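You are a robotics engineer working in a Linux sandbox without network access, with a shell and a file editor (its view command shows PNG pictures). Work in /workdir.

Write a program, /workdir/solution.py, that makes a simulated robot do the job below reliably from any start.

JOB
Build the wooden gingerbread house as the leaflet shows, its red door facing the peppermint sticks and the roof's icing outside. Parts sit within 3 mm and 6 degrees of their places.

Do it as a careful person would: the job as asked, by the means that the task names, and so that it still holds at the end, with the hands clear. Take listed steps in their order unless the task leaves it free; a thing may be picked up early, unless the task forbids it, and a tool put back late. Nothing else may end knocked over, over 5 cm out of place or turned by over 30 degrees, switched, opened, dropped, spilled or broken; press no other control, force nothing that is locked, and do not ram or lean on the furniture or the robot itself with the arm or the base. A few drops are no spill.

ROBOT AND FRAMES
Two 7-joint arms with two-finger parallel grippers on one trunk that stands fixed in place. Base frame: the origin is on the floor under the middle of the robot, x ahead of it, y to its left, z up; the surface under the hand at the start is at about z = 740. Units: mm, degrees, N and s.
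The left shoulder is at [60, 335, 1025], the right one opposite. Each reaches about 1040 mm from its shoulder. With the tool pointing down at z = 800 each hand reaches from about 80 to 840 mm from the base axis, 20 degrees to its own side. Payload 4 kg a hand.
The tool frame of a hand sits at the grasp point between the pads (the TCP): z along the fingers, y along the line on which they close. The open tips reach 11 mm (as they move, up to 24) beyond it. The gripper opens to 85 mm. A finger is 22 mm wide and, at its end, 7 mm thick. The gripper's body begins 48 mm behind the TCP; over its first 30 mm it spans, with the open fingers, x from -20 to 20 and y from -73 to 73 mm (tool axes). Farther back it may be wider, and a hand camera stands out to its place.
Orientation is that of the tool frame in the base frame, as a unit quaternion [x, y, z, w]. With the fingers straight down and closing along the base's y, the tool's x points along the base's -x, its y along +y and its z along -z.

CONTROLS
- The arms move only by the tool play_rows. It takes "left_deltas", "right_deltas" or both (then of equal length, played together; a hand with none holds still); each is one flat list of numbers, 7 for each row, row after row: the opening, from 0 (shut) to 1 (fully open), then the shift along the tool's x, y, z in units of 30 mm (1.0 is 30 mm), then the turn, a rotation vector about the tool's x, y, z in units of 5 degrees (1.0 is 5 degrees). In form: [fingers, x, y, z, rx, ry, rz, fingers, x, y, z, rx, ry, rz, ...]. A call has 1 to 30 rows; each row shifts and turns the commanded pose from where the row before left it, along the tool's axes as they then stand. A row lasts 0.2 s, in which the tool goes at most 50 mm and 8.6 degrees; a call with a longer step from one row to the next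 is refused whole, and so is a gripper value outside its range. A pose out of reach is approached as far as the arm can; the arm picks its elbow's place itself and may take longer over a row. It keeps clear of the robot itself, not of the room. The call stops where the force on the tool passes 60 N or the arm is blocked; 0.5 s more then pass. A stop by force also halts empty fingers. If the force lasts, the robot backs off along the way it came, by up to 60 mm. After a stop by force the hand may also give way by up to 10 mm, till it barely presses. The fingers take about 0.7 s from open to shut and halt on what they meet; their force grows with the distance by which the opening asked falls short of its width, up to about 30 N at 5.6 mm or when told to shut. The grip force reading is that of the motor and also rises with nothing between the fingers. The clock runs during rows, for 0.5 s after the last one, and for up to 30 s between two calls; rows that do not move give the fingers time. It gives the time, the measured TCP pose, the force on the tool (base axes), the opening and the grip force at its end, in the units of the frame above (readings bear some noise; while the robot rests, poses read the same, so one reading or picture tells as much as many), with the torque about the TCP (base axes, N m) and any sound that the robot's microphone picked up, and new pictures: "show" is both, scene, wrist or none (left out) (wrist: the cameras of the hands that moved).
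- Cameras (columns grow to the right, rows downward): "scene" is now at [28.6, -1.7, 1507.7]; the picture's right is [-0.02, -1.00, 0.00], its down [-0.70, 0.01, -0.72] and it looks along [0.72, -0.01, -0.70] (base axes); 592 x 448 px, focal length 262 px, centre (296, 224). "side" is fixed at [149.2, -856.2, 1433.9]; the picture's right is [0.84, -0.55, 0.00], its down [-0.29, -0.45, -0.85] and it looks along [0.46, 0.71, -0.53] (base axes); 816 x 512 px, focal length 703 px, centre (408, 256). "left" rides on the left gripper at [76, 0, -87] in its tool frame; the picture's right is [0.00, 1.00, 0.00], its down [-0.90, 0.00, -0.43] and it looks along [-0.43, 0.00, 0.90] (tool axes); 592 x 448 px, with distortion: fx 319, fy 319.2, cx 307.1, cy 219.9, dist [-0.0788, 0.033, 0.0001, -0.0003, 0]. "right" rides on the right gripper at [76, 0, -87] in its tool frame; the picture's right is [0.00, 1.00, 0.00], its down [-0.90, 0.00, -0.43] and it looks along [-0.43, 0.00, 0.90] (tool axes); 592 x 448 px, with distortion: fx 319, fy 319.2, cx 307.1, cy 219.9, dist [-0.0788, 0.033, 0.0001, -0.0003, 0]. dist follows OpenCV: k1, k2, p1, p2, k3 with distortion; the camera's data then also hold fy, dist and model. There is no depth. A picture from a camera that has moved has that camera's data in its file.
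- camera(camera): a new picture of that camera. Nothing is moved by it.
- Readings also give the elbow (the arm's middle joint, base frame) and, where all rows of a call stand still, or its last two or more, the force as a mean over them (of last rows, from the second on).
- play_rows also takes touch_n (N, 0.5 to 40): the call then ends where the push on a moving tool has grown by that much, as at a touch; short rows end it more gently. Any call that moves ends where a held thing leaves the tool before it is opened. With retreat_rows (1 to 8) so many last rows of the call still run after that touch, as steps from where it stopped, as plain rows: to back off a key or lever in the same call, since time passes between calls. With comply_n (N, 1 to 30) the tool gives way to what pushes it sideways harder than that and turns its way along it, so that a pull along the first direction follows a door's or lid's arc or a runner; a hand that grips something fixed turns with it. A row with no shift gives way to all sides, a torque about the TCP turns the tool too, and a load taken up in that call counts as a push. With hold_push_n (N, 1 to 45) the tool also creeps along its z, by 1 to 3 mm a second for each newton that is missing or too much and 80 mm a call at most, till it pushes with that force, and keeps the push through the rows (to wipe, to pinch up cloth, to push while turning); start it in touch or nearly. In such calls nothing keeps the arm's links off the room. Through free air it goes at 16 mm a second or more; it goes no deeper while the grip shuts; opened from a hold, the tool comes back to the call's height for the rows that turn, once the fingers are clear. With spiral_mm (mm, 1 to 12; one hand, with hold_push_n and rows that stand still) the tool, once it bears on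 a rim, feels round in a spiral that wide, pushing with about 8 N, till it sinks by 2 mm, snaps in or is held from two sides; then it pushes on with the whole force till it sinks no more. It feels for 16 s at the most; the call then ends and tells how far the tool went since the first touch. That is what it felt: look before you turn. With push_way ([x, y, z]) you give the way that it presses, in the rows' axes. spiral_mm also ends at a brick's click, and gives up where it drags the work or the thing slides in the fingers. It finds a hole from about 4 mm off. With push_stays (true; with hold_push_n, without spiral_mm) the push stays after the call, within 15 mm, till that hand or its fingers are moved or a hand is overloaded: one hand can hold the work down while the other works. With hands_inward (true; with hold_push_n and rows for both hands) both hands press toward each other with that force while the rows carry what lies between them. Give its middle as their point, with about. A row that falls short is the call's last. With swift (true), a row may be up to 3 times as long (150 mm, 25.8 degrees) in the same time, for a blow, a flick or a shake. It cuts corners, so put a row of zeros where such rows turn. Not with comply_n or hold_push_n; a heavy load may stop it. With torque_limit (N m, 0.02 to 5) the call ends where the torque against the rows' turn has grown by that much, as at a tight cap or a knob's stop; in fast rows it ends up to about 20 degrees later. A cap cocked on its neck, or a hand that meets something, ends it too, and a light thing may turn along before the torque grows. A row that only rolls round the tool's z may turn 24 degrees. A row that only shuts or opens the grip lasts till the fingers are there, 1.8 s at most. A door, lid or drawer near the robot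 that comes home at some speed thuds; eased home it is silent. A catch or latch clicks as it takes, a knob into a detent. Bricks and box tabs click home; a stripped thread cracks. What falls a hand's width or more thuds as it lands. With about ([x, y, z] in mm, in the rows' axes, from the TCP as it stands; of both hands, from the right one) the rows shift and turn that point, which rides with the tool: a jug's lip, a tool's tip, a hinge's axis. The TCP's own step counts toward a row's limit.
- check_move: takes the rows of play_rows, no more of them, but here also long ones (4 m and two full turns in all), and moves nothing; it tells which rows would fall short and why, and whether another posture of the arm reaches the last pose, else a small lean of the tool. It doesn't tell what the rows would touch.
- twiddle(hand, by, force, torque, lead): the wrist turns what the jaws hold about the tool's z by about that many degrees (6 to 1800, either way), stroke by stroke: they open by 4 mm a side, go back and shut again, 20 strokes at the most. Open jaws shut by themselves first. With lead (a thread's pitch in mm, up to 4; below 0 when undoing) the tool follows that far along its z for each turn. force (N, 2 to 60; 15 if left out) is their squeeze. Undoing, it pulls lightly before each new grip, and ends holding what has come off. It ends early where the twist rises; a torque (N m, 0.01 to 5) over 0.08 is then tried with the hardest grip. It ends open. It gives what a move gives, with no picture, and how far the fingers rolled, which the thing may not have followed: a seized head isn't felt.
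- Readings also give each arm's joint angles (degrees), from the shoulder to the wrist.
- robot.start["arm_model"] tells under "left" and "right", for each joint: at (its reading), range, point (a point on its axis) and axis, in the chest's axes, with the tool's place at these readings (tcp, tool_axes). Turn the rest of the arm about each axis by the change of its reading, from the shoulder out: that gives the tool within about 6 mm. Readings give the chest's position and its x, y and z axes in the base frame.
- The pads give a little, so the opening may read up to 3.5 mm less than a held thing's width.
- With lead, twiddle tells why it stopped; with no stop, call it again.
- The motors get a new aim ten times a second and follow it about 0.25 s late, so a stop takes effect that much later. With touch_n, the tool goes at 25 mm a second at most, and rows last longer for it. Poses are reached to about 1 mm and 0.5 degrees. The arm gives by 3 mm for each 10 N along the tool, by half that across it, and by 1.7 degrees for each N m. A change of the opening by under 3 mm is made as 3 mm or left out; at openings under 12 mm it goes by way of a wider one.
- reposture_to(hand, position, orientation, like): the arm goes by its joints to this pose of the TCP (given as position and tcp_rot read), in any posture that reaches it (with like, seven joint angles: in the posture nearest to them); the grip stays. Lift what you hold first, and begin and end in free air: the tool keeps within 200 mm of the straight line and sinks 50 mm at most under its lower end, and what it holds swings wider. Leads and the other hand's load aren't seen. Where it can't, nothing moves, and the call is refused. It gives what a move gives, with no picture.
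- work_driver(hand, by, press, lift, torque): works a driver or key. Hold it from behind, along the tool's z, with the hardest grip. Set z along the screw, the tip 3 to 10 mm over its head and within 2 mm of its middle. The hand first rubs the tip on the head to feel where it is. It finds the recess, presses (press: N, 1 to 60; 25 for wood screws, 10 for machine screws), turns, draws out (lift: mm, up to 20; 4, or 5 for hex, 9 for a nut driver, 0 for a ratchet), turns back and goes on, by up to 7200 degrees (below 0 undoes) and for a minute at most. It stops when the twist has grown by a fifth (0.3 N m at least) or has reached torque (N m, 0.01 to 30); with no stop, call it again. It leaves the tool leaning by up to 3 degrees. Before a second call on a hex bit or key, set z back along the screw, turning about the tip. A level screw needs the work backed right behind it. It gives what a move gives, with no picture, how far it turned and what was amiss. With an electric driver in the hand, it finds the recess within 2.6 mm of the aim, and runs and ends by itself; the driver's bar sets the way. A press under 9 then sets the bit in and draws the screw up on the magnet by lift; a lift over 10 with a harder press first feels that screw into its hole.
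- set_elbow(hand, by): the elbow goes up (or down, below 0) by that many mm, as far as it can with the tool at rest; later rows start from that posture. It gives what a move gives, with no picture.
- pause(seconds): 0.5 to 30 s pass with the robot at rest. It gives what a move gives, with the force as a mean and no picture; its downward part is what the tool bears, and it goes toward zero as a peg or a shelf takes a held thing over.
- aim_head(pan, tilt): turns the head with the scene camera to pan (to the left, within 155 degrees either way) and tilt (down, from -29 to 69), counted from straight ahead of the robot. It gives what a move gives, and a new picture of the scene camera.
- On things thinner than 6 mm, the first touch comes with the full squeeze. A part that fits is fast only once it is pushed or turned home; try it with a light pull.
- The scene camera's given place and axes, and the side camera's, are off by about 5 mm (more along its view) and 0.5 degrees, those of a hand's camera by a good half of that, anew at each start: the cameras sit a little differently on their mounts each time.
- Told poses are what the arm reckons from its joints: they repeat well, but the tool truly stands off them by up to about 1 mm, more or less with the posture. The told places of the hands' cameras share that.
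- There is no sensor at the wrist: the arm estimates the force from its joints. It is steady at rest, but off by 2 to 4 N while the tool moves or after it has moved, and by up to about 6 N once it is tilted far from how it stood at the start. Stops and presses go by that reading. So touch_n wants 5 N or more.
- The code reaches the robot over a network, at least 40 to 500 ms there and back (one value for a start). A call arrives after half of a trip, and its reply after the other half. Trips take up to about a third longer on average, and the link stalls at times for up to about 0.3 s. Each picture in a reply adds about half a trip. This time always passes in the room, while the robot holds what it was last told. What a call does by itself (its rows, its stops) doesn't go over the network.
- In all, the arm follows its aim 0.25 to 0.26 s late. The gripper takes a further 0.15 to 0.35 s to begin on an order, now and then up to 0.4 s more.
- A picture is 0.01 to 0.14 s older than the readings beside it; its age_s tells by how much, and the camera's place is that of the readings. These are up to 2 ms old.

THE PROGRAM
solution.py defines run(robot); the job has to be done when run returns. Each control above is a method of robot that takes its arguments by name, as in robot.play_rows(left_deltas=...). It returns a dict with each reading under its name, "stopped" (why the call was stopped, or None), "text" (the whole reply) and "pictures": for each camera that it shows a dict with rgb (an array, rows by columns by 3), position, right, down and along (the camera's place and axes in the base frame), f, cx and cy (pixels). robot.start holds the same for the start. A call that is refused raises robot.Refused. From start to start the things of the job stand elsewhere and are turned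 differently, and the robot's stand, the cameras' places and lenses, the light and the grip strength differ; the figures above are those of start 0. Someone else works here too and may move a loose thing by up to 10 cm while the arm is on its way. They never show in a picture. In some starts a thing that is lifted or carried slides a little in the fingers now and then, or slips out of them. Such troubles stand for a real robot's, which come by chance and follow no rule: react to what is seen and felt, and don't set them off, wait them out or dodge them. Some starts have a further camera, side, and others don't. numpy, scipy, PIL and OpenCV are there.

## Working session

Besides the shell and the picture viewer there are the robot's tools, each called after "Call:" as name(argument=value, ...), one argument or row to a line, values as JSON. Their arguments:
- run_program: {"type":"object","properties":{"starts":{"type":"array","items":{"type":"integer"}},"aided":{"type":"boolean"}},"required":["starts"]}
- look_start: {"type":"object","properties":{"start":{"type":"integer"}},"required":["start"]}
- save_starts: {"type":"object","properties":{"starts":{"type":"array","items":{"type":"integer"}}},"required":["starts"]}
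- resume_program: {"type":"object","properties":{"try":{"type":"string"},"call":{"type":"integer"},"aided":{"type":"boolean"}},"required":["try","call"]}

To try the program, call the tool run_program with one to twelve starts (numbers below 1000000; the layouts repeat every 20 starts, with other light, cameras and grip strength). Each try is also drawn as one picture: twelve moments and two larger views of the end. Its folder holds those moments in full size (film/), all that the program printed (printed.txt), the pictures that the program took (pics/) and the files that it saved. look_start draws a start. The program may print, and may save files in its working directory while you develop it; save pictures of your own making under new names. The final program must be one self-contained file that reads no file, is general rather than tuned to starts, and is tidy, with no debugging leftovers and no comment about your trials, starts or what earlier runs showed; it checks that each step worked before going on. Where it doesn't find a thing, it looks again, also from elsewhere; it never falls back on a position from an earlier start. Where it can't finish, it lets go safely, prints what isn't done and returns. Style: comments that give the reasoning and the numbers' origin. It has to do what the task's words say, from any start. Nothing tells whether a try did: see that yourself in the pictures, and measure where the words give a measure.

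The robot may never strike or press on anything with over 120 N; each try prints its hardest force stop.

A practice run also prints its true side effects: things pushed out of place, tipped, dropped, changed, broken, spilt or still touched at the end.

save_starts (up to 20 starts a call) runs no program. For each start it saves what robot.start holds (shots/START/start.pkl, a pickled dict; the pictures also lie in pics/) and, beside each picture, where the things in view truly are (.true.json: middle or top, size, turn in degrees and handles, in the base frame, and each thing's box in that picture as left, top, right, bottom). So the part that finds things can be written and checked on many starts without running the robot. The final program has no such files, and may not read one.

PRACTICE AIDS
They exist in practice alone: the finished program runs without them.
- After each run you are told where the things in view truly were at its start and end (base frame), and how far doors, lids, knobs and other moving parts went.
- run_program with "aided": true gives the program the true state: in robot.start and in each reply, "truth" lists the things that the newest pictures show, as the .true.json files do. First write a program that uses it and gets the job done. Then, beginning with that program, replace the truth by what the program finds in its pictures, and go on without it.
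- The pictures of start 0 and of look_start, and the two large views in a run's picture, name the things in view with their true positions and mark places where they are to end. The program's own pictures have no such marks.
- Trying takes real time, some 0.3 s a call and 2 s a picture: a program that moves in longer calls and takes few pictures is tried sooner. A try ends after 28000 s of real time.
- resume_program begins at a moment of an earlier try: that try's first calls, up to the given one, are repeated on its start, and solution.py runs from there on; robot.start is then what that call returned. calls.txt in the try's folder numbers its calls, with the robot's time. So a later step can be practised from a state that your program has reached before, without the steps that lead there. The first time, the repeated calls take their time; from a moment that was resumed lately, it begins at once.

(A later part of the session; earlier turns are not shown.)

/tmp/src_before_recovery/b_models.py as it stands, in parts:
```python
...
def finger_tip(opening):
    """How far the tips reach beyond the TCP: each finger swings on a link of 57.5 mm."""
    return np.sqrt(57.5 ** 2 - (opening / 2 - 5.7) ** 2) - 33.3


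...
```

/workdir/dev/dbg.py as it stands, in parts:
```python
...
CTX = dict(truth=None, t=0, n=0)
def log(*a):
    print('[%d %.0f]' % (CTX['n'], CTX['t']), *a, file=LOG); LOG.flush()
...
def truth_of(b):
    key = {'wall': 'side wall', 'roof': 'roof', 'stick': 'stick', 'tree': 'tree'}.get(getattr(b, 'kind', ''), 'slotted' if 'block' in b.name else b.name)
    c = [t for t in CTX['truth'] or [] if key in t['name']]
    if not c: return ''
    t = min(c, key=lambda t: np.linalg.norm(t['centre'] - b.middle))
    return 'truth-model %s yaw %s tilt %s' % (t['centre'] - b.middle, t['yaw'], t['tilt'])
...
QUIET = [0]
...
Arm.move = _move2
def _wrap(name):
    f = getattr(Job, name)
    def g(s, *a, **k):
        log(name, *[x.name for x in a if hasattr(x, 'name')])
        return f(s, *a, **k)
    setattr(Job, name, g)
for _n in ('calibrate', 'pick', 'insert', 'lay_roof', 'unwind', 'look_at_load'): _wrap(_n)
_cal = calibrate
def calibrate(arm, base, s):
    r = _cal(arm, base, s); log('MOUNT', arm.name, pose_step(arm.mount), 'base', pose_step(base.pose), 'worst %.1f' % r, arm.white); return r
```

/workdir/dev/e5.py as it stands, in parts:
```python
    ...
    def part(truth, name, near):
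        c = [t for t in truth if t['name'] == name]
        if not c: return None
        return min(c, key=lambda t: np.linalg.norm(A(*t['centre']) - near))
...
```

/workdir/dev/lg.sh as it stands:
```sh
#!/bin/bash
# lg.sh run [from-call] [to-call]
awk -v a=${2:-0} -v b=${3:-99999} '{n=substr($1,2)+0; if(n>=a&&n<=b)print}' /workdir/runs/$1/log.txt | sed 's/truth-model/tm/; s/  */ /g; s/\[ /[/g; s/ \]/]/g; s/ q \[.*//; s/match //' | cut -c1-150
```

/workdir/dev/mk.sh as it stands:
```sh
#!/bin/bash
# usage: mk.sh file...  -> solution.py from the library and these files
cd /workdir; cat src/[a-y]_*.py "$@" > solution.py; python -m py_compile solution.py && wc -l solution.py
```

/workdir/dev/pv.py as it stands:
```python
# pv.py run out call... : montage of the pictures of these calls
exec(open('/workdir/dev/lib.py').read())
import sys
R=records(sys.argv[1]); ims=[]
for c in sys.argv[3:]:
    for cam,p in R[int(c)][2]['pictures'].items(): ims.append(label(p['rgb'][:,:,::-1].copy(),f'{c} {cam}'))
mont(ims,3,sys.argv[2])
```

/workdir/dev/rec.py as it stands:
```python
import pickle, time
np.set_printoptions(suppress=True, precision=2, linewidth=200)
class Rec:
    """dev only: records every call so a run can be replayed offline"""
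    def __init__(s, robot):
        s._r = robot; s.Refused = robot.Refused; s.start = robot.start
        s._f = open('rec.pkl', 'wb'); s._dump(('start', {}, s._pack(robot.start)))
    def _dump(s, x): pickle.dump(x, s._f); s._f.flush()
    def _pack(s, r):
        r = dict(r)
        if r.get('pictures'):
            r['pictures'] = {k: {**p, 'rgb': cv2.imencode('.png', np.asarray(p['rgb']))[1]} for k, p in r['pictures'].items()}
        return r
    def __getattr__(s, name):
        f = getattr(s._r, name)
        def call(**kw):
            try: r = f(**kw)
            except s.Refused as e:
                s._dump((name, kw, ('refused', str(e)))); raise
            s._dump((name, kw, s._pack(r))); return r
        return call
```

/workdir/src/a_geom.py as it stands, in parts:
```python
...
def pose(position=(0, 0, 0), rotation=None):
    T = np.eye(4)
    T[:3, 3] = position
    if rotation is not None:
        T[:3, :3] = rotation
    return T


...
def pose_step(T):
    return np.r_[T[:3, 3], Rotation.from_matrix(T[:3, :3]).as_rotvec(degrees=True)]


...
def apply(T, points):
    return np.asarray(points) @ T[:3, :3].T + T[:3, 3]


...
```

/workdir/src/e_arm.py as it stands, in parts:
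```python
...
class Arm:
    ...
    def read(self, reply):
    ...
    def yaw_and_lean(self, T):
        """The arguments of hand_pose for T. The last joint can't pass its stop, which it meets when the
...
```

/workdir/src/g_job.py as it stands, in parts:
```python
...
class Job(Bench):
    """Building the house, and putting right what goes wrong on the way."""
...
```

View /workdir/start0/pics/000_scene.png

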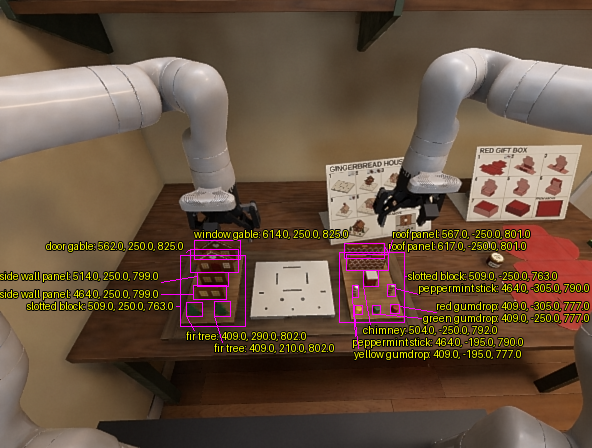

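```bash
cd /workdir && python - <<'E'
import re
s=open('dev/dbg.py').read()
s=s[:s.index("def _wrap(name):")]
s+='''def _wrap(name):
    f = getattr(Job, name)
    def g(s, *a, **k):
        log(name, *[x.name for x in a if hasattr(x, 'name')])
        t = time.process_time()
        try:
            r = f(s, *a, **k)
        except (Trouble, s.robot.Refused) as e:
            log('TROUBLE in', name, e); raise
        if isinstance(r, (bool, np.bool_, float)): log('  ->', name, r)
        if time.process_time() - t > 8: log('  cpu', name, '%.0f' % (time.process_time() - t))
        return r
    setattr(Job, name, g)
for _n in ('calibrate', 'pick', 'insert', 'lay_roof', 'look_at_load', 'take', 'fetch', 'poke', 'drag', 'hand_over', 'measure_hold', 'straighten',
           'inspect', 'find', 'look_closely', 'verify', 'set_down', 'loose_grasps'): _wrap(_n)
_cal = calibrate
def calibrate(arm, base, s):
    r = _cal(arm, base, s); log('MOUNT', arm.name, pose_step(arm.mount), 'base', pose_step(base.pose), 'worst %.1f' % r, arm.white); return r
_best = best_fit
def best_fit(part, *a):
    QUIET[0] += 1
    try: f = _best(part, *a)
    finally: QUIET[0] -= 1
    log('   best', part.name, 'match %.2f n %d' % (f.match, f.count), 'at', part.middle, 'tilt %.0f' % np.degrees(np.arccos(np.clip(part.pose[2, 2], -1, 1))), truth_of(part))
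    return f
_take = Job.take
def _take2(s, arm, part, grasp):
    y, l = arm.yaw_and_lean(part.pose @ grasp.pose)
    log('   GRASP', 'w %.0f/%.0f tip %s yaw %.0f lean %s' % (grasp.width, grasp.opening, apply(grasp.pose, (0, 0, finger_tip(grasp.width))).round(), y, l.round()), 'placing' * grasp.for_placing)
    return _take(s, arm, part, grasp)
Job.take = _take2
_job_init = Job.__init__
def _job_init2(s, robot):
    _job_init(s, Rec(robot))
Job.__init__ = _job_init2
_run = run
def run(robot):
    try:
        _run(robot)
    finally:
        print('time %.0f calls %d' % (CTX['t'], CTX['n']))
'''
open('dev/dbg.py','w').write(s)
E
dev/mk.sh dev/rec.py dev/dbg.py
```

```text
1875 solution.py
```

Call:
run_program(
  starts=[26],
  aided=true,
)

```text
start 26: the program ran to its end; ended at 914 s after 623 calls; force stops 0; side effects: none; picture: runs/014_start26/film.png
truly, at the start (base frame, mm): door gable middle [512.0, 300.0, 825.0], turned -90.0 degrees; window gable middle [564.0, 300.0, 825.0], turned -90.0 degrees; side wall panel middle [464.0, 300.0, 799.0], turned -90.0 degrees; side wall panel middle [414.0, 300.0, 799.0], turned -90.0 degrees; roof panel middle [567.0, -200.0, 801.0], turned -90.0 degrees; roof panel middle [517.0, -200.0, 801.0], turned -90.0 degrees; chimney middle [454.0, -200.0, 792.0], turned -90.0 degrees; fir tree middle [359.0, 340.0, 802.0], turned -90.0 degrees; fir tree middle [359.0, 260.0, 802.0], turned -90.0 degrees; peppermint stick middle [414.0, -145.0, 790.0], turned -90.0 degrees; peppermint stick middle [414.0, -255.0, 790.0], turned -90.0 degrees; red gumdrop middle [359.0, -255.0, 777.0], turned -90.0 degrees; yellow gumdrop middle [359.0, -145.0, 777.0], turned -90.0 degrees; green gumdrop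 middle [359.0, -200.0, 777.0], turned -90.0 degrees; slotted block middle [459.0, 300.0, 763.0], turned -90.0 degrees; slotted block middle [459.0, -200.0, 763.0], turned -90.0 degrees
truly, at the end (base frame, mm): door gable middle [432.0, 50.0, 827.0], turned -90.0 degrees; window gable middle [524.0, 50.0, 827.0], turned -90.0 degrees; side wall panel middle [479.0, 0.0, 801.0], turned 180.0 degrees; side wall panel middle [479.0, 100.0, 801.0], turned 180.0 degrees; roof panel middle [479.0, 83.0, 865.0], turned 180.0 degrees; roof panel middle [479.0, 17.0, 865.0], turned 0.0 degrees; chimney middle [479.0, 50.0, 902.0], turned -90.0 degrees; fir tree middle [427.0, -47.0, 804.0], turned -90.0 degrees; fir tree middle [427.0, 149.0, 804.0], turned -91.0 degrees; peppermint stick middle [402.0, 83.0, 792.0], turned 0.0 degrees; peppermint stick middle [402.0, 19.0, 792.0], turned 0.0 degrees; red gumdrop middle [373.0, 131.0, 779.0], turned -45.0 degrees; yellow gumdrop middle [369.0, 50.0, 779.0], turned 0.0 degrees; green gumdrop middle [373.0, -30.0, 779.0], turned 0.0 degrees; slotted block middle [459.0, -200.0, 763.0], turned -90.0 degrees; slotted block middle [459.0, 300.0, 763.0], turned -90.0 degrees
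the snow base is not where it was; trying again
the snow base is not where it was; trying again
the snow base is not where it was; trying again
the snow base is not where it was; trying again
the snow base is not where it was; trying again
the snow base is not where it was; trying again
the snow base is not where it was; trying again
the snow base is not where it was; trying again
no finger gets at the leaning window gable; trying again
the left hand finds nowhere to look from; trying again
the left hand finds nowhere to look from; trying again
the left hand finds nowhere to look from; trying again
the left hand finds nowhere to look from; trying again
the left hand finds nowhere to look from; trying again
the left hand finds nowhere to look from; trying again
the left hand finds nowhere to look from; trying again
the left hand finds nowhere to look from; trying again
the left hand finds nowhere to look from; trying again
the left hand finds nowhere to look from; trying again
the left hand finds nowhere to look from; trying again
the left hand finds nowhere to look from; trying again
Not finished: the window gable gave trouble too often. Not in place: window gable.
time 914 calls 623
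```

```bash
cd /workdir; grep -n "TROUBLE" runs/014_start26/log.txt | head -5; dev/lg.sh 014_start26 0 100 | head -150
```

```text
529:[429 586] TROUBLE in inspect the snow base is not where it was
539:[441 601] TROUBLE in inspect the snow base is not where it was
549:[453 616] TROUBLE in inspect the snow base is not where it was
559:[465 631] TROUBLE in inspect the snow base is not where it was
569:[477 645] TROUBLE in inspect the snow base is not where it was
[2 5] move left at [482.6 366.3 1014.1] err [0.6 0.3 0.1] 0.11 w 85.1
[5 9] move right at [481.7 -254.5 1014.3] err [-0.3 -0.5 0.3] 0.34 w 85.1
[6 11] calibrate right
[8 15] move right at [453. 73.4 862.9] err [1. 0.08 -1.1] 0.47 w 50.4
[10 16] fit snow base 0.97 n 462 [-3.35 1.21 7.17 0.38 -0.12 0.02] tm [0.33 -3.28 -7.17] yaw -90.0 tilt 0
[12 20] move right at [469.24 53.26 880.69] err [0.59 0.04 -0.49] 0.32 w 50.4
[14 21] fit snow base 1.00 n 642 [-1.85 0. -2.23 -0.01 -0.21 0.07] tm [-5.83 0.78 -4.94] yaw -90.0 tilt 0
[16 26] move right at [454.29 69.39 879.35] err [-0.51 0.17 0.41] 0.47 w 50.4
[18 27] fit snow base 0.99 n 518 [1.9 -0.39 -0.14 0.41 -0.08 0.09] tm [0.29 -6.9 -4.8] yaw -90.0 tilt 0
[20 31] move right at [428.3 57.43 879.15] err [-0.4 0.6 0.35] 0.28 w 50.4
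[22 32] fit snow base 1.00 n 617 [0.44 1.96 -0.05 0.17 0.28 0.1] tm [7.91 -0.82 -4.75] yaw -90.0 tilt 0
[22 32] MOUNT right [-0.39 2.76 7.74 -0.3 -0.11 -0.] base [447.95 50.04 773.52 0.02 0. 0.04] worst 1.4 [200. 200. 200.]
[24 37] move right at [481.39 -254.49 1013.68] err [-0.61 -0.49 -0.32] 0.36 w 50.1
[24 37] calibrate left
[26 40] move left at [447.1 32.2 862.9] err [-0.87 -0.5 -0.61] 0.28 w 50.4
[28 42] fit snow base 1.00 n 472 [-0.79 -0.11 0.33 0.29 -0.23 -0.33] tm [-2.2 0.01 0.15] yaw -90.0 tilt 0
[30 46] move left at [471.88 49.82 873.82] err [0.71 -0.1 -0.03] 0.47 w 50.4
[32 47] fit snow base 1.00 n 636 [-0.12 -1. -0.64 0.13 0.32 -0.41] tm [-1.98 -2.96 0.79] yaw -90.0 tilt 0
[34 52] move left at [450.96 32.65 872.94] err [-0.09 -0.26 -0.27] 0.24 w 50.4
[36 53] fit snow base 1.00 n 611 [-0.11 9.72 0.02 0.31 -0.02 -0.37] tm [-1.92 -0.71 0.76] yaw -90.0 tilt 0
[38 57] move left at [430.5 50.9 872.6] err [-0.42 0.29 -0.64] 0.14 w 50.4
[40 58] fit snow base 1.00 n 588 [1.7 -0.13 -0.43 0.08 -0.22 -0.4] tm [0.35 -0.55 1.19] yaw -90.0 tilt 0
[40 58] MOUNT left [0.5 2.74 -0.87 0.28 0.17 -0.28] base [449.8 51.79 774.51 0.02 0.01 -0.03] worst 1.3 [200. 200. 200.]
[40 58] pick window gable
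[42 62] move left at [565.51 304.99 926.89] err [-1.49 -1.01 -2.] 0.34 w 32.5
[44 64] fit left block 0.79 n 1224 [-4.26 -6.16 -0.18 -0. 0.01 0.03] tm [1.26 0.16 0.18] yaw -90.0 tilt 0
[44 64] fit window gable 0.64 n 162 [0.31 -0.15 0.61 0.16 0.57 -0.1] tm [0.94 0.26 -0.42] yaw -90.0 tilt 0
[44 64] GRASP w 6/32 tip [0. 0. 74.] yaw 90 lean [-0. 0.] placing
[44 64] take left window gable
[45 65] move left at [562.44 300.15 914.99] err [-0.32 0.26 0.18] 0.17 w 32.5
[46 67] move left 10 at [562.34 300.15 879.29] err [-0.41 0.26 -0.52] 0.13 w 32.5
[47 68] move left 10 at [562.74 299.56 869.49] err [-0.01 -0.34 -0.32] 0.11 w 32.5
[48 70] move left at [562.94 299.76 869.99] err [0.2 0.2 0.5] 0.16 w 5.9
[49 71] move left at [563.64 299.56 890.09] err [0.7 -0.2 0.1] 0.11 w 5.9
[49 71] insert left window gable
[51 76] move left at [522.22 48.71 900.48] err [-0.73 -1.01 -0.73] 0.08 w 5.9
[53 78] fit snow base 1.00 n 448 [0.08 0.01 0.43 0. 0. -0.01] tm [0.97 -0.06 0.06] yaw -90.0 tilt 0
[54 79] move left at [522.89 50.15 901.51] err [-0.15 0.42 -0.11] 0.09 w 5.9
[55 80] move left at [522.99 49.05 901.41] err [-0.05 -0.68 -0.21] 0.09 w 5.9
[55 80] look_at_load left
[57 81] fit window gable 0.99 n 110 [0.06 0. 1.04 -0.02 -0.07 -0.12] tm [1.13 -0.34 1.3] yaw -90.0 tilt 0
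[57 81] fit window gable 0.99 n 110 [0.17 -0. 1.38 -0.02 -0.41 -0.12] tm [1.13 -0.41 1.65] yaw -90.0 tilt 0
[57 81] fit window gable 0.99 n 110 [0.22 -0.01 -2.27 -0.02 -0.51 -0.12] tm [1.13 -0.46 1.99] yaw -90.0 tilt 0
[57 81] fit window gable 0.96 n 113 [0.02 -0.04 -2.25 0.03 0.31 -0.07] tm [1.06 -0.11 6.02] yaw -90.0 tilt 0
[57 81] fit window gable 0.96 n 115 [-0.02 -0.04 -4.55 0.04 0.44 -0.07] tm [1.05 -0.03 7.72] yaw -90.0 tilt 0
[57 81] fit snow base 1.00 n 448 [-0.16 -0.05 0.01 0. 0. 0.01] tm [1.13 -0.01 0.05] yaw -90.0 tilt 0
[57 81] -> look_at_load 1.0347715821420707
[58 82] move left 8 at [523.07 49.85 888.91] err [0.2 0.08 0.25] 0.16 w 5.9
[59 85] move left 8 TOUCH at [522.77 49.65 871.91] err [-0.1 -0.13 4.29] 0.16 w 5.9
[60 86] move left at [522.77 49.65 871.91] err [0. 0. 0.] 0.00 w 31.9
[61 88] move left at [522.67 49.45 921.81] err [-0.03 -0.27 -0.1] 0.00 w 31.9
[63 89] verify left window gable
[63 89] fit window gable 0.87 n 156 [-0.08 -0.14 -0.52 0.54 0.11 0.12] tm [1.21 0.09 0.58] yaw -90.0 tilt 0
[63 89] -> verify True
[63 89] pick door gable
[65 92] move left at [512.75 300.67 933.15] err [-0. 0.8 -0.11] 0.35 w 31.9
[67 93] fit left block 0.86 n 1030 [-0.21 0.18 -0.35 -0. 0.01 -0.03] tm [1.48 -0.02 0.53] yaw -90.0 tilt 0
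[67 93] fit door gable 0.68 n 176 [0.19 0.4 -0.24 1.26 0.57 0.01] tm [0.76 -0.42 0.79] yaw -90.0 tilt 0
[67 93] GRASP w 6/32 tip [0. 0. 74.] yaw 90 lean [-0. 0.] placing
[67 93] take left door gable
[68 94] move left at [512.08 300.08 914.17] err [-0.5 0.05 -0.28] 0.15 w 31.9
[69 96] move left 10 at [513.18 299.48 879.17] err [0.62 -0.55 -0.28] 0.16 w 31.9
[70 97] move left 10 at [512.98 300.78 870.17] err [0.42 0.75 0.72] 0.16 w 31.9
[71 99] move left at [512.88 300.78 870.17] err [-0.1 -0. -0.] 0.00 w 5.9
[72 100] move left at [512.48 300.98 890.17] err [-0.4 0.2 -0.] 0.23 w 5.9
[72 100] insert left door gable
[74 106] move left at [433.36 49.69 901.86] err [0.48 -1.02 -0.82] 0.21 w 5.9
[76 107] fit snow base 0.94 n 930 [0.02 -0.24 -0.52 0. 0. -0.04] tm [1.11 0.23 0.57] yaw -90.0 tilt 0
[77 108] move left at [433.01 49.63 901.97] err [0.11 -0.84 -0.18] 0.12 w 5.9
[78 109] move left at [432.91 50.83 902.07] err [0.01 0.36 -0.08] 0.20 w 5.9
[78 109] look_at_load left
[80 110] fit door gable 0.94 n 138 [-0.21 -0.01 0.82 0.01 -0.13 -0.12] tm [0.86 -0.35 1.46] yaw -90.0 tilt 0
[80 110] fit door gable 0.95 n 138 [0.05 -0.01 1.64 -0.02 -0.91 -0.12] tm [0.88 -0.54 2.28] yaw -90.0 tilt 0
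[80 110] fit door gable 0.96 n 138 [0.1 -0.01 -2.1 -0.02 -0.99 -0.12] tm [0.87 -0.62 2.54] yaw -90.0 tilt 0
[80 110] fit door gable 0.91 n 141 [-0.13 -0.04 -2.45 -0.04 -0.07 -0.09] tm [0.86 -0.24 6.18] yaw -90.0 tilt 0
[80 110] fit door gable 0.90 n 143 [-0.16 -0.06 -4.54 -0.07 0.07 -0.1] tm [0.87 -0.16 8.09] yaw -90.0 tilt 0
[80 110] fit snow base 0.95 n 945 [-0.13 -0.11 -0.01 0. 0. 0.02] tm [1.24 0.34 0.58] yaw -90.0 tilt 0
[80 110] -> look_at_load 0.825012448868506
[81 112] move left 8 at [433.25 50.35 888.98] err [0.49 0.18 0.02] 0.71 w 5.9
[82 115] move left 8 TOUCH at [432.76 50.75 872.48] err [-0.01 0.57 4.35] 0.29 w 5.9
[83 116] move left at [432.46 49.75 872.08] err [-0.3 -1. -0.4] 0.00 w 31.9
[84 117] move left at [431.75 50.54 922.78] err [-0.63 0.73 0.7] 0.14 w 31.9
[86 119] verify left door gable
[86 119] fit door gable 0.89 n 176 [0.1 0.7 -0.36 0.87 -0.02 -0.12] tm [0.64 -0.32 0.94] yaw -90.0 tilt 0
[86 119] -> verify True
[86 119] pick right wall
[88 121] move left at [462.65 300.44 931.87] err [0.09 0.41 -0.84] 0.43 w 26.0
[90 122] fit left block 0.87 n 771 [-0.02 -0.02 -0.25 -0. 0.01 -0.] tm [1.5 -0.01 0.79] yaw -90.0 tilt 0
[90 122] fit right wall 0.82 n 157 [0.5 -0.23 1.8 0.17 0.81 0.3] tm [0.98 0.22 -1.01] yaw -90.0 tilt 0
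[90 122] GRASP w 6/26 tip [0. 0. 34.] yaw 90 lean [-0. 0.] placing
[90 122] take left right wall
[91 124] move left at [463.25 299.63 873.36] err [0.7 -0.38 -0.85] 0.41 w 26.0
[92 126] move left 10 at [462.35 300.53 839.06] err [-0.19 0.52 -0.15] 0.37 w 26.0
[93 127] move left 10 at [462.65 299.83 829.46] err [0.12 -0.18 0.25] 0.34 w 26.0
[94 128] move left at [462.75 299.73 829.46] err [0.1 -0.1 0.] 0.00 w 5.9
[95 130] move left at [462.45 299.93 850.16] err [-0.3 0.2 0.7] 0.00 w 5.9
[95 130] insert left right wall
[97 136] move left at [477.29 -1.26 967.16] err [-0.35 -0.8 -0.51] 0.38 w 5.9
[99 137] fit snow base 0.82 n 793 [-0.02 0.23 0.41 0. -0. -0.04] tm [1.27 0.12 0.18] yaw -90.0 tilt 0
[100 140] move left at [477.97 -0.83 861.29] err [0.39 -0.57 -0.76] 0.28 w 5.9
```

View /workdir/runs/014_start26/film.png

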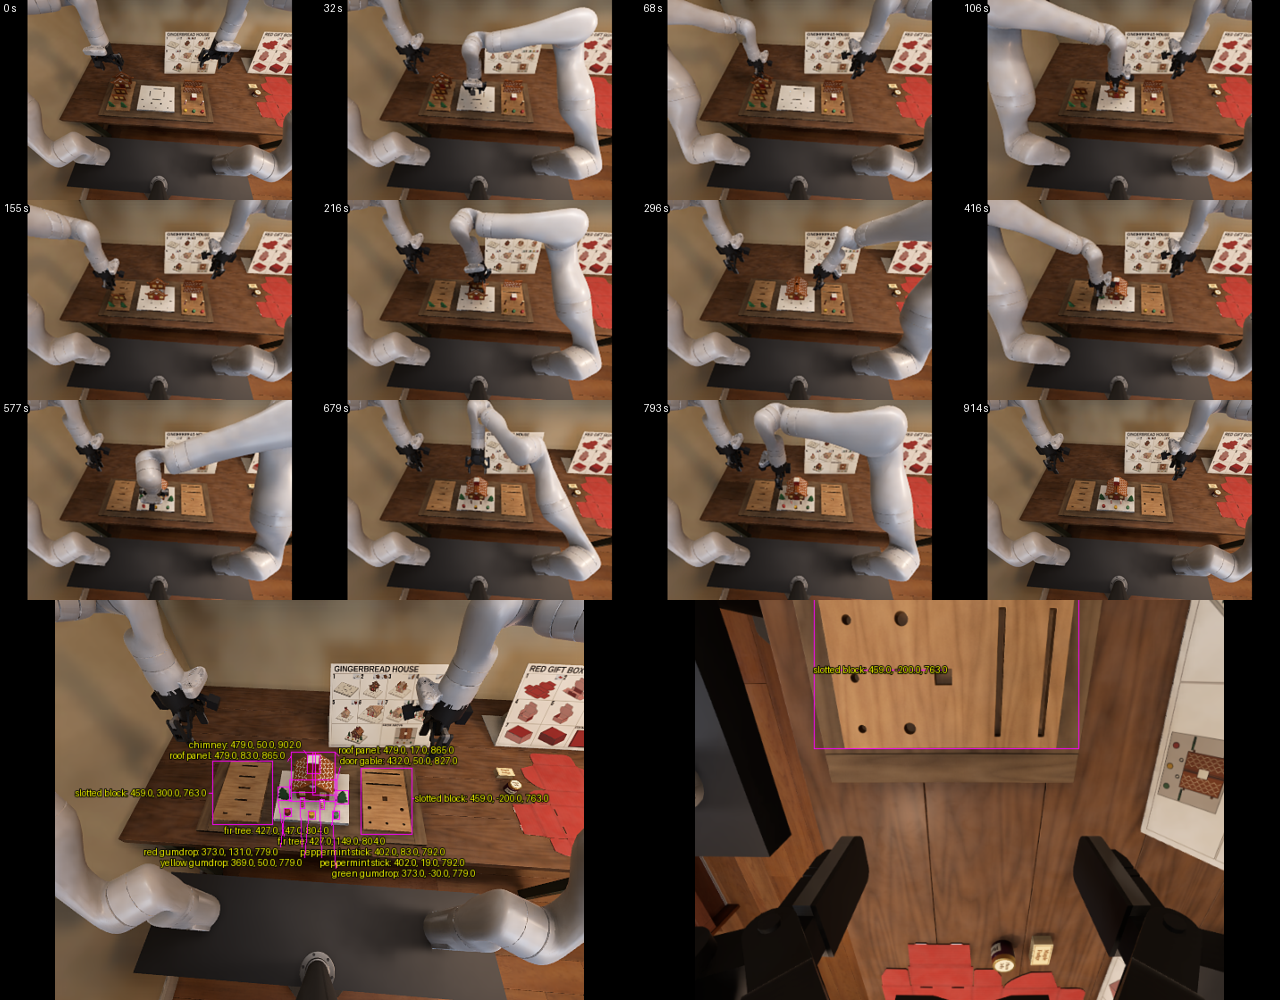

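```bash
cd /workdir && dev/lg.sh 014_start26 100 430 | grep -v "move\|GRASP\|take\|look_at_load" | awk '/fit/ && $0 !~ /snow base|block/ {k=$3 $4 $1; if (k==last) next; last=k} {print}' | cut -c1-120 | head -150
```

```text
[103 143] fit right wall 0.81 n 63 [0.15 0.06 -0.54 -0.03 -0.29 -0.02] tm [0.92 0.06 0.73] yaw 180.0 tilt 0
[103 143] fit snow base 0.88 n 1062 [0.24 0.09 -0.46 -0. 0. -0.08] tm [1.02 0.02 0.64] yaw -90.0 tilt 0
[109 151] verify left right wall
[109 151] fit right wall 0.68 n 97 [-0.13 -0.37 -0.08 -0.85 -0.06 -0.34] tm [1.47 -0.04 0.75] yaw 180.0 tilt 0
[109 151] -> verify True
[109 151] pick left wall
[113 156] fit left block 0.88 n 643 [0.12 -0.15 -0.06 -0. 0.01 0.01] tm [1.38 0.14 0.85] yaw -90.0 tilt 0
[113 156] fit left wall 0.88 n 74 [0.46 -0.06 -0.97 0.19 0.55 0.05] tm [0.9 0.2 1.79] yaw -90.0 tilt 0
[118 163] insert left left wall
[122 169] fit snow base 0.89 n 1082 [-0.35 0.12 -0.32 0. 0. 0.04] tm [1.38 -0.09 0.96] yaw -90.0 tilt 0
[126 174] fit left wall 0.77 n 66 [-0.09 0.04 -0.16 0.01 -0.1 -0.02] tm [0.79 0.47 1.24] yaw -180.0 tilt 0
[126 174] fit snow base 0.86 n 1239 [0.26 -0.01 -0.21 0. -0. -0.] tm [1.11 -0.08 1.17] yaw -90.0 tilt 0
[132 182] verify left left wall
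[132 182] fit left wall 0.84 n 91 [0.37 0.03 0.07 -1. 0.42 -0.51] tm [1.03 0.33 1.07] yaw 180.0 tilt 0
[132 182] -> verify True
[132 182] inspect
[144 196] fit snow base 0.90 n 1372 [0.02 -0.05 0.07 0. -0. -0.] tm [1.09 -0.03 1.1] yaw -90.0 tilt 0
[144 196] verify left window gable
[144 196] fit window gable 0.91 n 1228 [-0.16 -0.17 0.39 0.06 -0.17 0.12] tm [1.25 0.25 0.71] yaw -90.0 tilt 0
[144 196] -> verify True
[144 196] verify left door gable
[144 196] fit door gable 0.87 n 932 [-0.23 0.19 0.3 0.11 -0.17 -0.04] tm [0.81 -0.2 0.8] yaw -90.0 tilt 0
[144 196] -> verify True
[144 196] verify left right wall
[144 196] fit right wall 0.74 n 225 [-0.43 -0.21 0.6 -0.48 0.05 -0.23] tm [1.35 -0.41 0.53] yaw 180.0 tilt 0
[144 196] -> verify True
[144 196] verify left left wall
[144 196] fit left wall 0.97 n 224 [0.01 -0.07 -0.36 -0.25 -0.05 -0.25] tm [1.11 0.02 1.43] yaw 180.0 tilt 0
[144 196] -> verify True
[144 196] -> inspect True
[144 196] pick right roof panel
[150 204] fit right block 0.89 n 989 [-3.77 -5.88 -0.62 0. 0.01 0.08] tm [0.77 -0.12 0.62] yaw -90.0 tilt 0
[150 204] fit right roof panel 0.89 n 144 [-0.13 1.6 1.06 1.57 0.7 -0.22] tm [1.4 -1.79 -0.93] yaw -90.0 tilt 0
[155 211] lay_roof right right roof panel
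[159 216] fit snow base 0.86 n 1218 [-0.16 -0.26 0.25 0. -0. -0.02] tm [1.25 0.23 0.85] yaw -90.0 tilt 0
[162 218] fit right roof panel 0.51 n 107 [-0.4 -0.23 0.96 0.09 -0.16 0.01] tm [0.45 -0.22 0.69] yaw 0.0 tilt 15
[162 218] fit snow base 0.85 n 1231 [0.27 0.49 -0.26 -0. -0. -0.01] tm [0.98 -0.26 1.11] yaw -90.0 tilt 0
[170 231] verify right right roof panel
[170 231] fit right roof panel 0.91 n 607 [-0.41 -0.33 0.49 -0.08 -0.24 -0.18] tm [0.71 -0.42 0.42] yaw 0.0 tilt 50
[170 231] -> verify True
[170 231] pick left roof panel
[174 236] fit right block 0.88 n 964 [-0.14 0.21 0.18 0. 0.01 -0.05] tm [0.91 -0.32 0.44] yaw -90.0 tilt 0
[174 236] fit left roof panel 0.91 n 141 [-0.06 1.48 1.01 1.52 0.82 -0.29] tm [1.46 -1.87 -1.04] yaw -90.0 tilt 0
[179 244] lay_roof right left roof panel
[183 251] fit snow base 0.90 n 1347 [-0.05 -0.14 0.89 0.01 0. -0.06] tm [1.03 -0.12 0.22] yaw -90.0 tilt 0
[186 254] fit left roof panel 0.83 n 108 [-0.39 -0.08 0.38 0.15 -0.05 0.01] tm [1.25 0.23 0.31] yaw 180.0 tilt 15
[186 254] fit snow base 0.84 n 1386 [0.1 0.04 -0.03 0.01 0. -0.03] tm [0.93 -0.16 0.25] yaw -90.0 tilt 0
[194 267] verify right left roof panel
[194 267] fit left roof panel 0.95 n 617 [-0.16 -0.13 -0.23 0.08 -0.28 -0.11] tm [0.96 -0.1 0.17] yaw 180.0 tilt 50
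[194 267] -> verify True
[194 267] inspect
[206 282] fit snow base 0.90 n 1823 [-0.12 0.03 0.29 0.01 0.02 0.03] tm [1.05 -0.19 -0.04] yaw -90.0 tilt 0
[206 282] verify right window gable
[206 282] fit window gable 0.95 n 362 [-0.19 -0.1 -0.75 0.15 0.05 0.11] tm [1.22 0.16 0.74] yaw -90.0 tilt 0
[206 282] -> verify True
[206 282] verify right door gable
[206 282] fit door gable 0.86 n 411 [-0.15 0.14 -0.85 -0.04 0.12 -0.11] tm [0.67 -0.31 0.81] yaw -90.0 tilt 0
[206 282] -> verify True
[206 282] verify right right wall
[206 282] fit right wall 0.14 n 29 [-1.14 2.56 -0.19 -0.87 -0.42 0.36] tm [-1.4 -1.21 0.21] yaw 180.0 tilt 0
[206 282] look_closely right right wall
[211 293] best right wall 1.00 n 211 at [477.7 0.12 800.95] tilt 0 tm [1.3 -0.12 0.05] yaw 180.0 tilt 0
[211 293] best right wall 1.00 n 213 at [477.67 0.08 800.99] tilt 1 tm [1.33 -0.08 0.01] yaw 180.0 tilt 0
[211 293] best right wall 1.00 n 211 at [477.7 0.12 800.95] tilt 0 tm [1.3 -0.12 0.05] yaw 180.0 tilt 0
[211 293] -> look_closely True
[211 293] -> verify True
[211 293] verify right left wall
[211 293] fit left wall 0.00 n 0 [0. 0. 0. 0. 0. 0.] tm [0.91 -0.07 -0.08] yaw 180.0 tilt 0
[211 293] -> verify True
[211 293] verify right right roof panel
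[211 293] fit right roof panel 0.86 n 967 [0.11 0.03 -0.11 0.41 -0.12 -0.12] tm [1.13 -0.16 0.09] yaw 0.0 tilt 50
[211 293] -> verify True
[211 293] verify right left roof panel
[211 293] fit left roof panel 0.90 n 1692 [0.01 0.26 -0.37 0.22 -0.19 0.04] tm [0.67 -0.13 0.11] yaw 180.0 tilt 50
[211 293] -> verify True
[211 293] -> inspect True
[211 293] pick chimney
[215 304] fit right block 0.92 n 887 [-0.1 -0.34 -0.44 0. 0. 0.02] tm [1.01 0.02 0.88] yaw -90.0 tilt 0
[215 304] fit chimney 0.93 n 107 [0.1 -0.25 -0.64 0.27 -0.28 0.14] tm [0.9 0.27 1.76] yaw -90.0 tilt 0
[220 312] insert right chimney
[224 318] fit snow base 0.94 n 1276 [0.11 -0.05 -0.56 -0. 0.01 0.] tm [0.94 -0.14 0.52] yaw -90.0 tilt 0
[228 321] fit chimney 0.55 n 131 [0.21 0.03 0.5 -0.11 -0.1 0.07] tm [1.28 0.26 1.42] yaw -90.0 tilt 0
[228 321] fit snow base 0.94 n 1317 [-0.08 0.15 0.16 -0. 0.01 -0.01] tm [1.02 -0.29 0.36] yaw -90.0 tilt 0
[234 330] verify right chimney
[234 330] fit chimney 0.73 n 134 [0.25 1.28 -0.25 2.33 -1.13 -0.24] tm [-0.32 -1.37 0.37] yaw -90.0 tilt 0
[234 330] -> verify True
[234 330] pick left stick
[238 334] fit right block 0.92 n 680 [-0.1 -0.22 -0.14 0. 0. 0.03] tm [1.11 0.24 1.02] yaw -90.0 tilt 0
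[238 334] fit left stick 0.76 n 55 [0.03 -0.1 -0.28 -0.08 0.17 0.15] tm [1.16 0.42 1.53] yaw -90.0 tilt 0
[243 341] insert right left stick
[247 347] fit snow base 0.88 n 1020 [0.08 -0.08 -0.46 -0. -0. 0.18] tm [0.93 -0.21 0.82] yaw -90.0 tilt 0
[251 351] fit left stick 0.83 n 158 [0.02 0.09 -0.55 -0.02 -0.19 -0.03] tm [1.22 0.73 0.51] yaw 0.0 tilt 0
[251 351] fit snow base 0.82 n 720 [0.17 -0.29 -0.03 -0. -0. -0.] tm [0.77 0.08 0.85] yaw -90.0 tilt 0
[257 359] verify right left stick
[257 359] fit left stick 0.82 n 118 [0.57 -0.4 0.08 -0.21 0.13 -0.36] tm [0.37 0.55 0.98] yaw 0.0 tilt 0
[257 359] -> verify True
[257 359] pick right stick
[261 364] fit right block 0.92 n 496 [-0.12 0.06 0.23 0. 0. -0.01] tm [1.23 0.18 0.79] yaw -90.0 tilt 0
[261 364] fit right stick 0.74 n 57 [0.08 -0.04 -0.22 -0.11 0.25 0.05] tm [1.06 0.29 1.26] yaw -90.0 tilt 0
[266 372] insert right right stick
[270 377] fit snow base 0.89 n 1068 [-0.19 0.37 0.2 -0. -0. -0.02] tm [0.96 -0.3 0.65] yaw -90.0 tilt 0
[274 382] fit right stick 0.78 n 158 [0.18 0.09 -0.25 0.04 -0.06 -0.03] tm [0.35 0.28 0.96] yaw 1.0 tilt 0
[274 382] fit snow base 0.85 n 814 [0.04 -0. 0.26 -0.01 0. 0.05] tm [0.92 -0.29 0.39] yaw -90.0 tilt 0
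[280 390] verify right right stick
[280 390] fit right stick 0.79 n 120 [0.28 -0.15 -0.19 -0.34 0.09 -0.23] tm [0.73 0.49 0.83] yaw 0.0 tilt 0
[280 390] -> verify True
[280 390] pick left tree
[286 398] fit left block 0.98 n 505 [-0.45 -0.14 -0.02 -0. 0. 0.08] tm [1.83 0.28 0.87] yaw -90.0 tilt 0
[286 398] fit left tree 1.00 n 42 [0.18 0.18 0.03 0.52 0.13 0.03] tm [1.57 0.23 1.13] yaw -90.0 tilt 0
[291 406] insert left left tree
[295 410] fit snow base 0.89 n 1032 [-0.47 -0.09 -0. -0.01 0.01 -0.25] tm [1.4 -0.2 0.39] yaw -90.0 tilt 0
[299 414] fit left tree 1.00 n 30 [-0.04 0.01 -0.49 0.02 -0. -0.] tm [0.91 0.03 0.91] yaw -90.0 tilt 0
[299 414] fit snow base 0.75 n 781 [0.11 -0.13 0.12 -0.01 0. 0.08] tm [1.28 -0.06 0.27] yaw -90.0 tilt 0
[305 422] verify left left tree
[305 422] fit left tree 0.92 n 48 [-0.11 -0.24 0.23 0.03 0.6 0.07] tm [1.16 1.14 0.36] yaw -91.0 tilt 0
[305 422] -> verify True
[305 422] pick right tree
[312 429] fit left block 1.00 n 549 [-0.06 0.09 0.18 -0. 0. -0.05] tm [1.89 0.18 0.69] yaw -90.0 tilt 0
[312 429] fit right tree 1.00 n 38 [0.17 0.03 -0. 0.21 0.28 -0.02] tm [1.72 0.2 0.99] yaw -90.0 tilt 0
[317 437] insert left right tree
[322 447] fit snow base 0.94 n 794 [0.39 0.15 0.24 0. 0. -0.03] tm [0.89 -0.21 0.03] yaw -90.0 tilt 0
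[326 451] fit right tree 1.00 n 44 [-0.09 -0.05 -1.28 0. -0.03 -0.01] tm [0.76 0.43 0.55] yaw -90.0 tilt 0
[326 451] fit snow base 0.91 n 523 [-0.06 -0.35 -0.33 0. 0. 0.15] tm [0.95 0.14 0.36] yaw -90.0 tilt 0
[332 459] verify left right tree
[332 459] fit right tree 0.90 n 60 [0.5 0.52 0.67 0.16 0.26 0.69] tm [0.43 0.63 0.06] yaw -90.0 tilt 0
[332 459] -> verify True
[332 459] pick red gumdrop
[339 468] fit right block 0.92 n 438 [-0.05 0.33 -0.36 0. 0. -0.] tm [1.28 -0.15 1.16] yaw -90.0 tilt 0
[339 468] fit red gumdrop 1.00 n 36 [0.01 -0.08 0.59 1.23 -0.06 -0.11] tm [1.19 0.08 1.04] yaw -90.0 tilt 0
[344 475] insert right red gumdrop
[349 485] fit snow base 0.83 n 490 [0.22 0.2 -0.23 0. 0. 0.02] tm [0.73 -0.06 0.59] yaw -90.0 tilt 0
[353 488] fit red gumdrop 0.80 n 50 [0.05 0.1 -0.98 -0.08 -0.09 0.01] tm [0.63 0.35 0.46] yaw -44.0 tilt 0
[353 488] fit snow base 0.84 n 499 [-0.15 0.27 0.46 0. 0. 0.02] tm [0.88 -0.34 0.13] yaw -90.0 tilt 0
[359 496] verify right red gumdrop
[359 496] fit red gumdrop 1.00 n 38 [-0.12 0.01 -0.38 -0.93 0.13 -0.66] tm [0.99 0.81 0.93] yaw -45.0 tilt 0
[359 496] -> verify True
[359 496] pick yellow gumdrop
[363 501] fit right block 0.98 n 557 [0.2 -0.26 0.04 0. 0. 0.01] tm [1.08 0.11 1.11] yaw -90.0 tilt 0
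[363 501] fit yellow gumdrop 0.91 n 34 [0.18 -0.19 0.2 0.88 0.86 -0.2] tm [0.98 0.47 1.36] yaw -90.0 tilt 0
[368 509] insert right yellow gumdrop
[372 514] fit snow base 0.68 n 494 [-0.04 -0.01 -0.57 -0. -0. 0.03] tm [0.92 -0.33 0.7] yaw -90.0 tilt 0
[376 517] fit yellow gumdrop 0.42 n 50 [-0.04 0.09 -0.55 -0.05 -0.1 -0.] tm [0.62 0.68 0.98] yaw 0.0 tilt 0
[376 517] fit snow base 0.74 n 504 [-0.17 0.05 0.26 0. 0. 0.05] tm [1.09 -0.37 0.43] yaw -90.0 tilt 0
[382 525] verify right yellow gumdrop
[382 525] fit yellow gumdrop 1.00 n 15 [-0.26 -0.06 0.01 -0.02 0.04 -0.08] tm [0.85 0.05 0.95] yaw 0.0 tilt 0
[382 525] look_closely right yellow gumdrop
[394 539] best yellow gumdrop 1.00 n 9 at [368.19 49.78 778.13] tilt 7 tm [0.81 0.22 0.87] yaw 0.0 tilt 0
[394 539] best yellow gumdrop 0.99 n 111 at [367.76 49.86 778.49] tilt 1 tm [1.24 0.14 0.51] yaw 0.0 tilt 0
[394 539] best yellow gumdrop 0.99 n 110 at [367.74 49.86 778.47] tilt 0 tm [1.26 0.14 0.53] yaw 0.0 tilt 0
[394 539] -> look_closely True
```

```bash
cd /workdir && dev/lg.sh 014_start26 415 442;  dev/lg.sh 014_start26 515 600 | head -70; python dev/pv.py 014_start26 v/a.png 421 425 429
```

```text
[415 571] move right at [359.16 -29.68 851.38] err [0.34 0.39 0.34] 0.00 w 35.6
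[417 572] verify right green gumdrop
[417 572] fit green gumdrop 0.00 n 0 [0. 0. 0. 0. 0. 0.] tm [0.67 -1.1 0.83] yaw 0.0 tilt 0
[417 572] -> verify True
[417 572] inspect
[419 575] move right at [363.66 50.72 939.85] err [-0.66 0.52 -0.49] 0.43 w 84.8
[423 580] move right at [448.33 112.28 1015.] err [0.06 0.77 -0.58] 0.40 w 84.8
[427 585] move right at [533.19 49.98 941.18] err [0.95 -0.21 0.84] 0.41 w 84.8
[429 586] fit snow base 0.59 n 117 [-0.1 -0.56 0.28 -0. 0. 0.33] tm [1.02 0.34 -0.36] yaw -90.0 tilt 0
[429 586] fit snow base 0.00 n 2 [0.43 -1.52 -0.24 -0. 0. 1.28] tm [0.49 1.31 0.16] yaw -90.0 tilt 0
[429 586] fit snow base 0.59 n 117 [-0.1 -0.56 0.28 -0. 0. 0.33] tm [1.02 0.34 -0.36] yaw -90.0 tilt 0
[429 586] fit snow base 0.59 n 117 [-0.1 -0.56 0.28 -0. 0. 0.33] tm [1.02 0.34 -0.36] yaw -90.0 tilt 0
[429 586] fit snow base 0.00 n 2 [0.43 -1.52 -0.24 -0. 0. 1.28] tm [0.49 1.31 0.16] yaw -90.0 tilt 0
[429 586] TROUBLE in inspect the snow base is not where it was
[429 586] inspect
[431 590] move right at [532.11 50.06 941.17] err [-0.13 -0.14 0.83] 0.34 w 84.8
[435 595] move right at [448.18 111.15 1015.14] err [-0.1 -0.36 -0.45] 0.27 w 84.8
[439 600] move right at [363.7 51.33 940.21] err [-0.61 1.13 -0.13] 0.48 w 84.8
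[441 601] fit snow base 0.46 n 212 [-0.2 -0.1 -0.05 0. -0. 0.27] tm [1.11 -0.11 -0.02] yaw -90.0 tilt 0
[441 601] fit snow base 1.00 n 30 [-0.44 0.09 0.13 0. 0. 0.13] tm [1.35 -0.3 -0.21] yaw -90.0 tilt 0
[441 601] fit snow base 0.46 n 212 [-0.2 -0.1 -0.05 0. -0. 0.27] tm [1.11 -0.11 -0.02] yaw -90.0 tilt 0
[441 601] fit snow base 0.46 n 212 [-0.2 -0.1 -0.05 0. -0. 0.27] tm [1.11 -0.11 -0.02] yaw -90.0 tilt 0
[441 601] fit snow base 1.00 n 30 [-0.44 0.09 0.13 0. 0. 0.13] tm [1.35 -0.3 -0.21] yaw -90.0 tilt 0
[441 601] TROUBLE in inspect the snow base is not where it was
[441 601] inspect
[515 694] move right at [365.19 50.82 941.03] err [0.87 0.62 0.69] 0.17 w 84.8
[519 699] move right at [447.78 111.62 1015.02] err [-0.5 0.11 -0.57] 0.53 w 84.8
[523 704] move right at [532.56 49.54 940.34] err [0.32 -0.66 0.] 0.26 w 84.8
[525 705] fit snow base 0.61 n 115 [-0.03 -0.43 0.06 -0. 0. 0.36] tm [0.95 0.22 -0.13] yaw -90.0 tilt 0
[525 705] verify right window gable
[525 705] fit window gable 0.93 n 29 [3.36 -0.31 -2.44 -0.22 -0.38 0.08] tm [0.74 0.17 4.53] yaw -90.0 tilt 0
[525 705] look_closely right window gable
[527 707] move right at [543.26 49.95 946.32] err [0.49 -0.16 0.85] 0.20 w 84.8
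[529 708] best window gable 0.00 n 2 at [520.13 50.1 824.69] tilt 21 tm [3.87 -0.1 2.31] yaw -90.0 tilt 0
[529 708] best window gable 0.97 n 111 at [522.45 50.09 825.88] tilt 0 tm [1.55 -0.09 1.12] yaw -90.0 tilt 0
[529 708] best window gable 0.96 n 114 at [522.52 50.07 826.09] tilt 0 tm [1.48 -0.07 0.91] yaw -90.0 tilt 0
[529 708] -> look_closely True
[529 708] -> verify False
[529 708] -> inspect False
[529 708] straighten window gable
[531 714] move right at [480.41 -254.32 1014.28] err [-1.59 -0.32 0.28] 0.16 w 84.8
[531 714] poke left window gable
[531 714] -> poke False
[531 714] poke left window gable
[531 714] -> poke False
[531 714] poke left window gable
[531 714] -> poke False
[531 714] TROUBLE in straighten no finger gets at the leaning window gable
[531 714] look_closely right window gable
[533 719] move right at [546.61 50.88 946.68] err [1.45 0.81 -0.19] 0.11 w 84.8
[535 720] best window gable 0.97 n 119 at [522.67 50.06 825.81] tilt 0 tm [1.33 -0.06 1.19] yaw -90.0 tilt 0
[535 720] best window gable 0.64 n 61 at [488.4 60.84 823.25] tilt 106 tm [35.6 -10.84 3.75] yaw -90.0 tilt 0
[535 720] best window gable 0.45 n 83 at [485.11 63.9 826.32] tilt 99 tm [38.89 -13.9 0.68] yaw -90.0 tilt 0
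[535 720] -> look_closely False
[535 720] find window gable
[537 724] move right at [591.77 50.43 973.6] err [-0.66 0.35 -0.5] 0.16 w 84.8
[541 729] move right at [522.74 120.32 973.93] err [0.22 0.34 -0.18] 0.27 w 84.8
[545 734] move right at [380.95 49.44 936.75] err [-0.61 -0.63 -0.17] 0.44 w 84.8
[547 735] fit snow base 0.21 n 71 [-1.23 0.91 0.48 0. -0. -0.16] tm [2.28 -0.66 -1.04] yaw -90.0 tilt 0
[547 735] fit snow base 0.00 n 1 [-0.64 -0.34 0.55 0. 0. 0.46] tm [1.7 0.56 -1.11] yaw -90.0 tilt 0
[547 735] fit snow base 0.21 n 71 [0.74 -2.84 2.64 0. -0. -0.53] tm [0.32 -1.01 -3.16] yaw -90.0 tilt 0
[547 735] fit snow base 0.21 n 71 [0.74 -2.84 2.64 0. -0. -0.53] tm [0.32 -1.01 -3.16] yaw -90.0 tilt 0
[547 735] fit snow base 0.00 n 1 [1.6 -4.76 2.23 0. 0. 0.96] tm [-0.52 0.87 -2.76] yaw -90.0 tilt 0
[547 735] best window gable 0.39 n 56 at [513.87 16.99 744.56] tilt 164 tm [10.13 33.01 82.44] yaw -90.0 tilt 0
[547 735] best window gable 0.33 n 82 at [513.04 17. 745.47] tilt 165 tm [10.96 33. 81.53] yaw -90.0 tilt 0
[547 735] best window gable 0.51 n 74 at [502.1 46.18 779.68] tilt 24 tm [21.9 3.82 47.32] yaw -90.0 tilt 0
[547 735] best window gable 0.49 n 90 at [503.26 46.55 780.42] tilt 26 tm [20.74 3.45 46.58] yaw -90.0 tilt 0
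[547 735] best window gable 0.54 n 133 at [455.31 -138.17 732.06] tilt 149 tm [68.69 188.17 94.94] yaw -90.0 tilt 0
[547 735] best window gable 0.51 n 102 at [454.43 -139.53 728.84] tilt 30 tm [69.57 189.53 98.16] yaw -90.0 tilt 0
[549 753] move right at [533.1 56.91 974.72] err [1. 0.91 0.61] 0.34 w 84.8
[552 754] CHECK right hand would fall short: row 5, 6 (row 5: joint 4 at its end (1 is at the shoulder); short by 18.0 mm and 15.0 degrees; no clear p
[553 754] CHECK right hand would fall short: row 4, 5, 6 (row 4: joint 4 at its end (1 is at the shoulder); short by 7.0 mm and 5.0 degrees; no clear 
[554 754] CHECK right hand would fall short: row 7, 8, 9 (row 7: joint 4 at its end (1 is at the shoulder); short by 21.0 mm and 25.0 degrees; no clea
[555 754] CHECK right hand would fall short: row 6, 7, 8, 9 (row 6: joint 4 at its end (1 is at the shoulder); short by 19.0 mm and 20.0 degrees; no c
[558 765] move right at [601.95 -85.24 937.77] err [-0.05 -0.27 0.85] 0.46 w 84.8
[560 766] fit snow base 0.22 n 74 [-0.04 -0.27 0.32 0. 0. -0.03] 
[560 766] fit snow base 0.00 n 0 [0. 0. 0. 0. 0. 0.] 
[560 766] fit snow base 0.18 n 72 [1.33 -3.89 1.85 0. -0. 0.68] 
[560 766] fit snow base 0.18 n 72 [1.33 -3.89 1.85 0. -0. 0.68] 
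[560 766] fit snow base 0.00 n 0 [0. 0. 0. 0. 0. 0.] 
[560 766] best window gable 0.64 n 44 at [487.19 63.79 760.01] tilt 120 tm [36.81 -13.79 66.99] yaw -90.0 tilt 0
[560 766] best window gable 0.69 n 42 at [484.71 64.14 757.92] tilt 120 tm [39.29 -14.14 69.08] yaw -90.0 tilt 0
[560 766] best window gable 0.56 n 55 at [505.05 76.43 777.86] tilt 92 tm [18.95 -26.43 49.14] yaw -90.0 tilt 0
[560 766] best window gable 0.48 n 56 at [507.46 74.75 780.75] tilt 92 tm [16.54 -24.75 46.25] yaw -90.0 tilt 0
[560 766] best window gable 0.66 n 70 at [518.49 52.04 817.54] tilt 6 tm [5.51 -2.04 9.46] yaw -90.0 tilt 0
[560 766] best window gable 0.62 n 71 at [518.47 52.04 817.71] tilt 6 tm [5.53 -2.04 9.29] yaw -90.0 tilt 0
[560 766] look_closely right window gable
[562 782] move right at [541.23 52.65 937.95] err [0.13 0.61 -0.53] 0.40 w 84.8
[564 783] best window gable 0.98 n 127 at [522.72 49.78 826.09] tilt 0 tm [1.28 0.22 0.91] yaw -90.0 tilt 0
[564 783] best window gable 0.55 n 55 at [507.71 33.37 778.76] tilt 33 tm [16.29 16.63 48.24] yaw -90.0 tilt 0
[564 783] best window gable 0.49 n 80 at [504.07 32.43 783.28] tilt 21 tm [19.93 17.57 43.72] yaw -90.0 tilt 0
[564 783] -> look_closely False
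[565 783] CHECK right hand would fall short: row 2, 3 (row 2: joint 6 at its end (1 is at the shoulder); short by 6.0 mm and 5.0 degrees; no clear pos
[567 787] move right at [492.17 56.11 974.08] err [0.26 0.11 -0.03] 0.47 w 84.8
[571 792] move right at [422.17 125.79 973.66] err [0.17 -0.11 -0.44] 0.32 w 84.8
```

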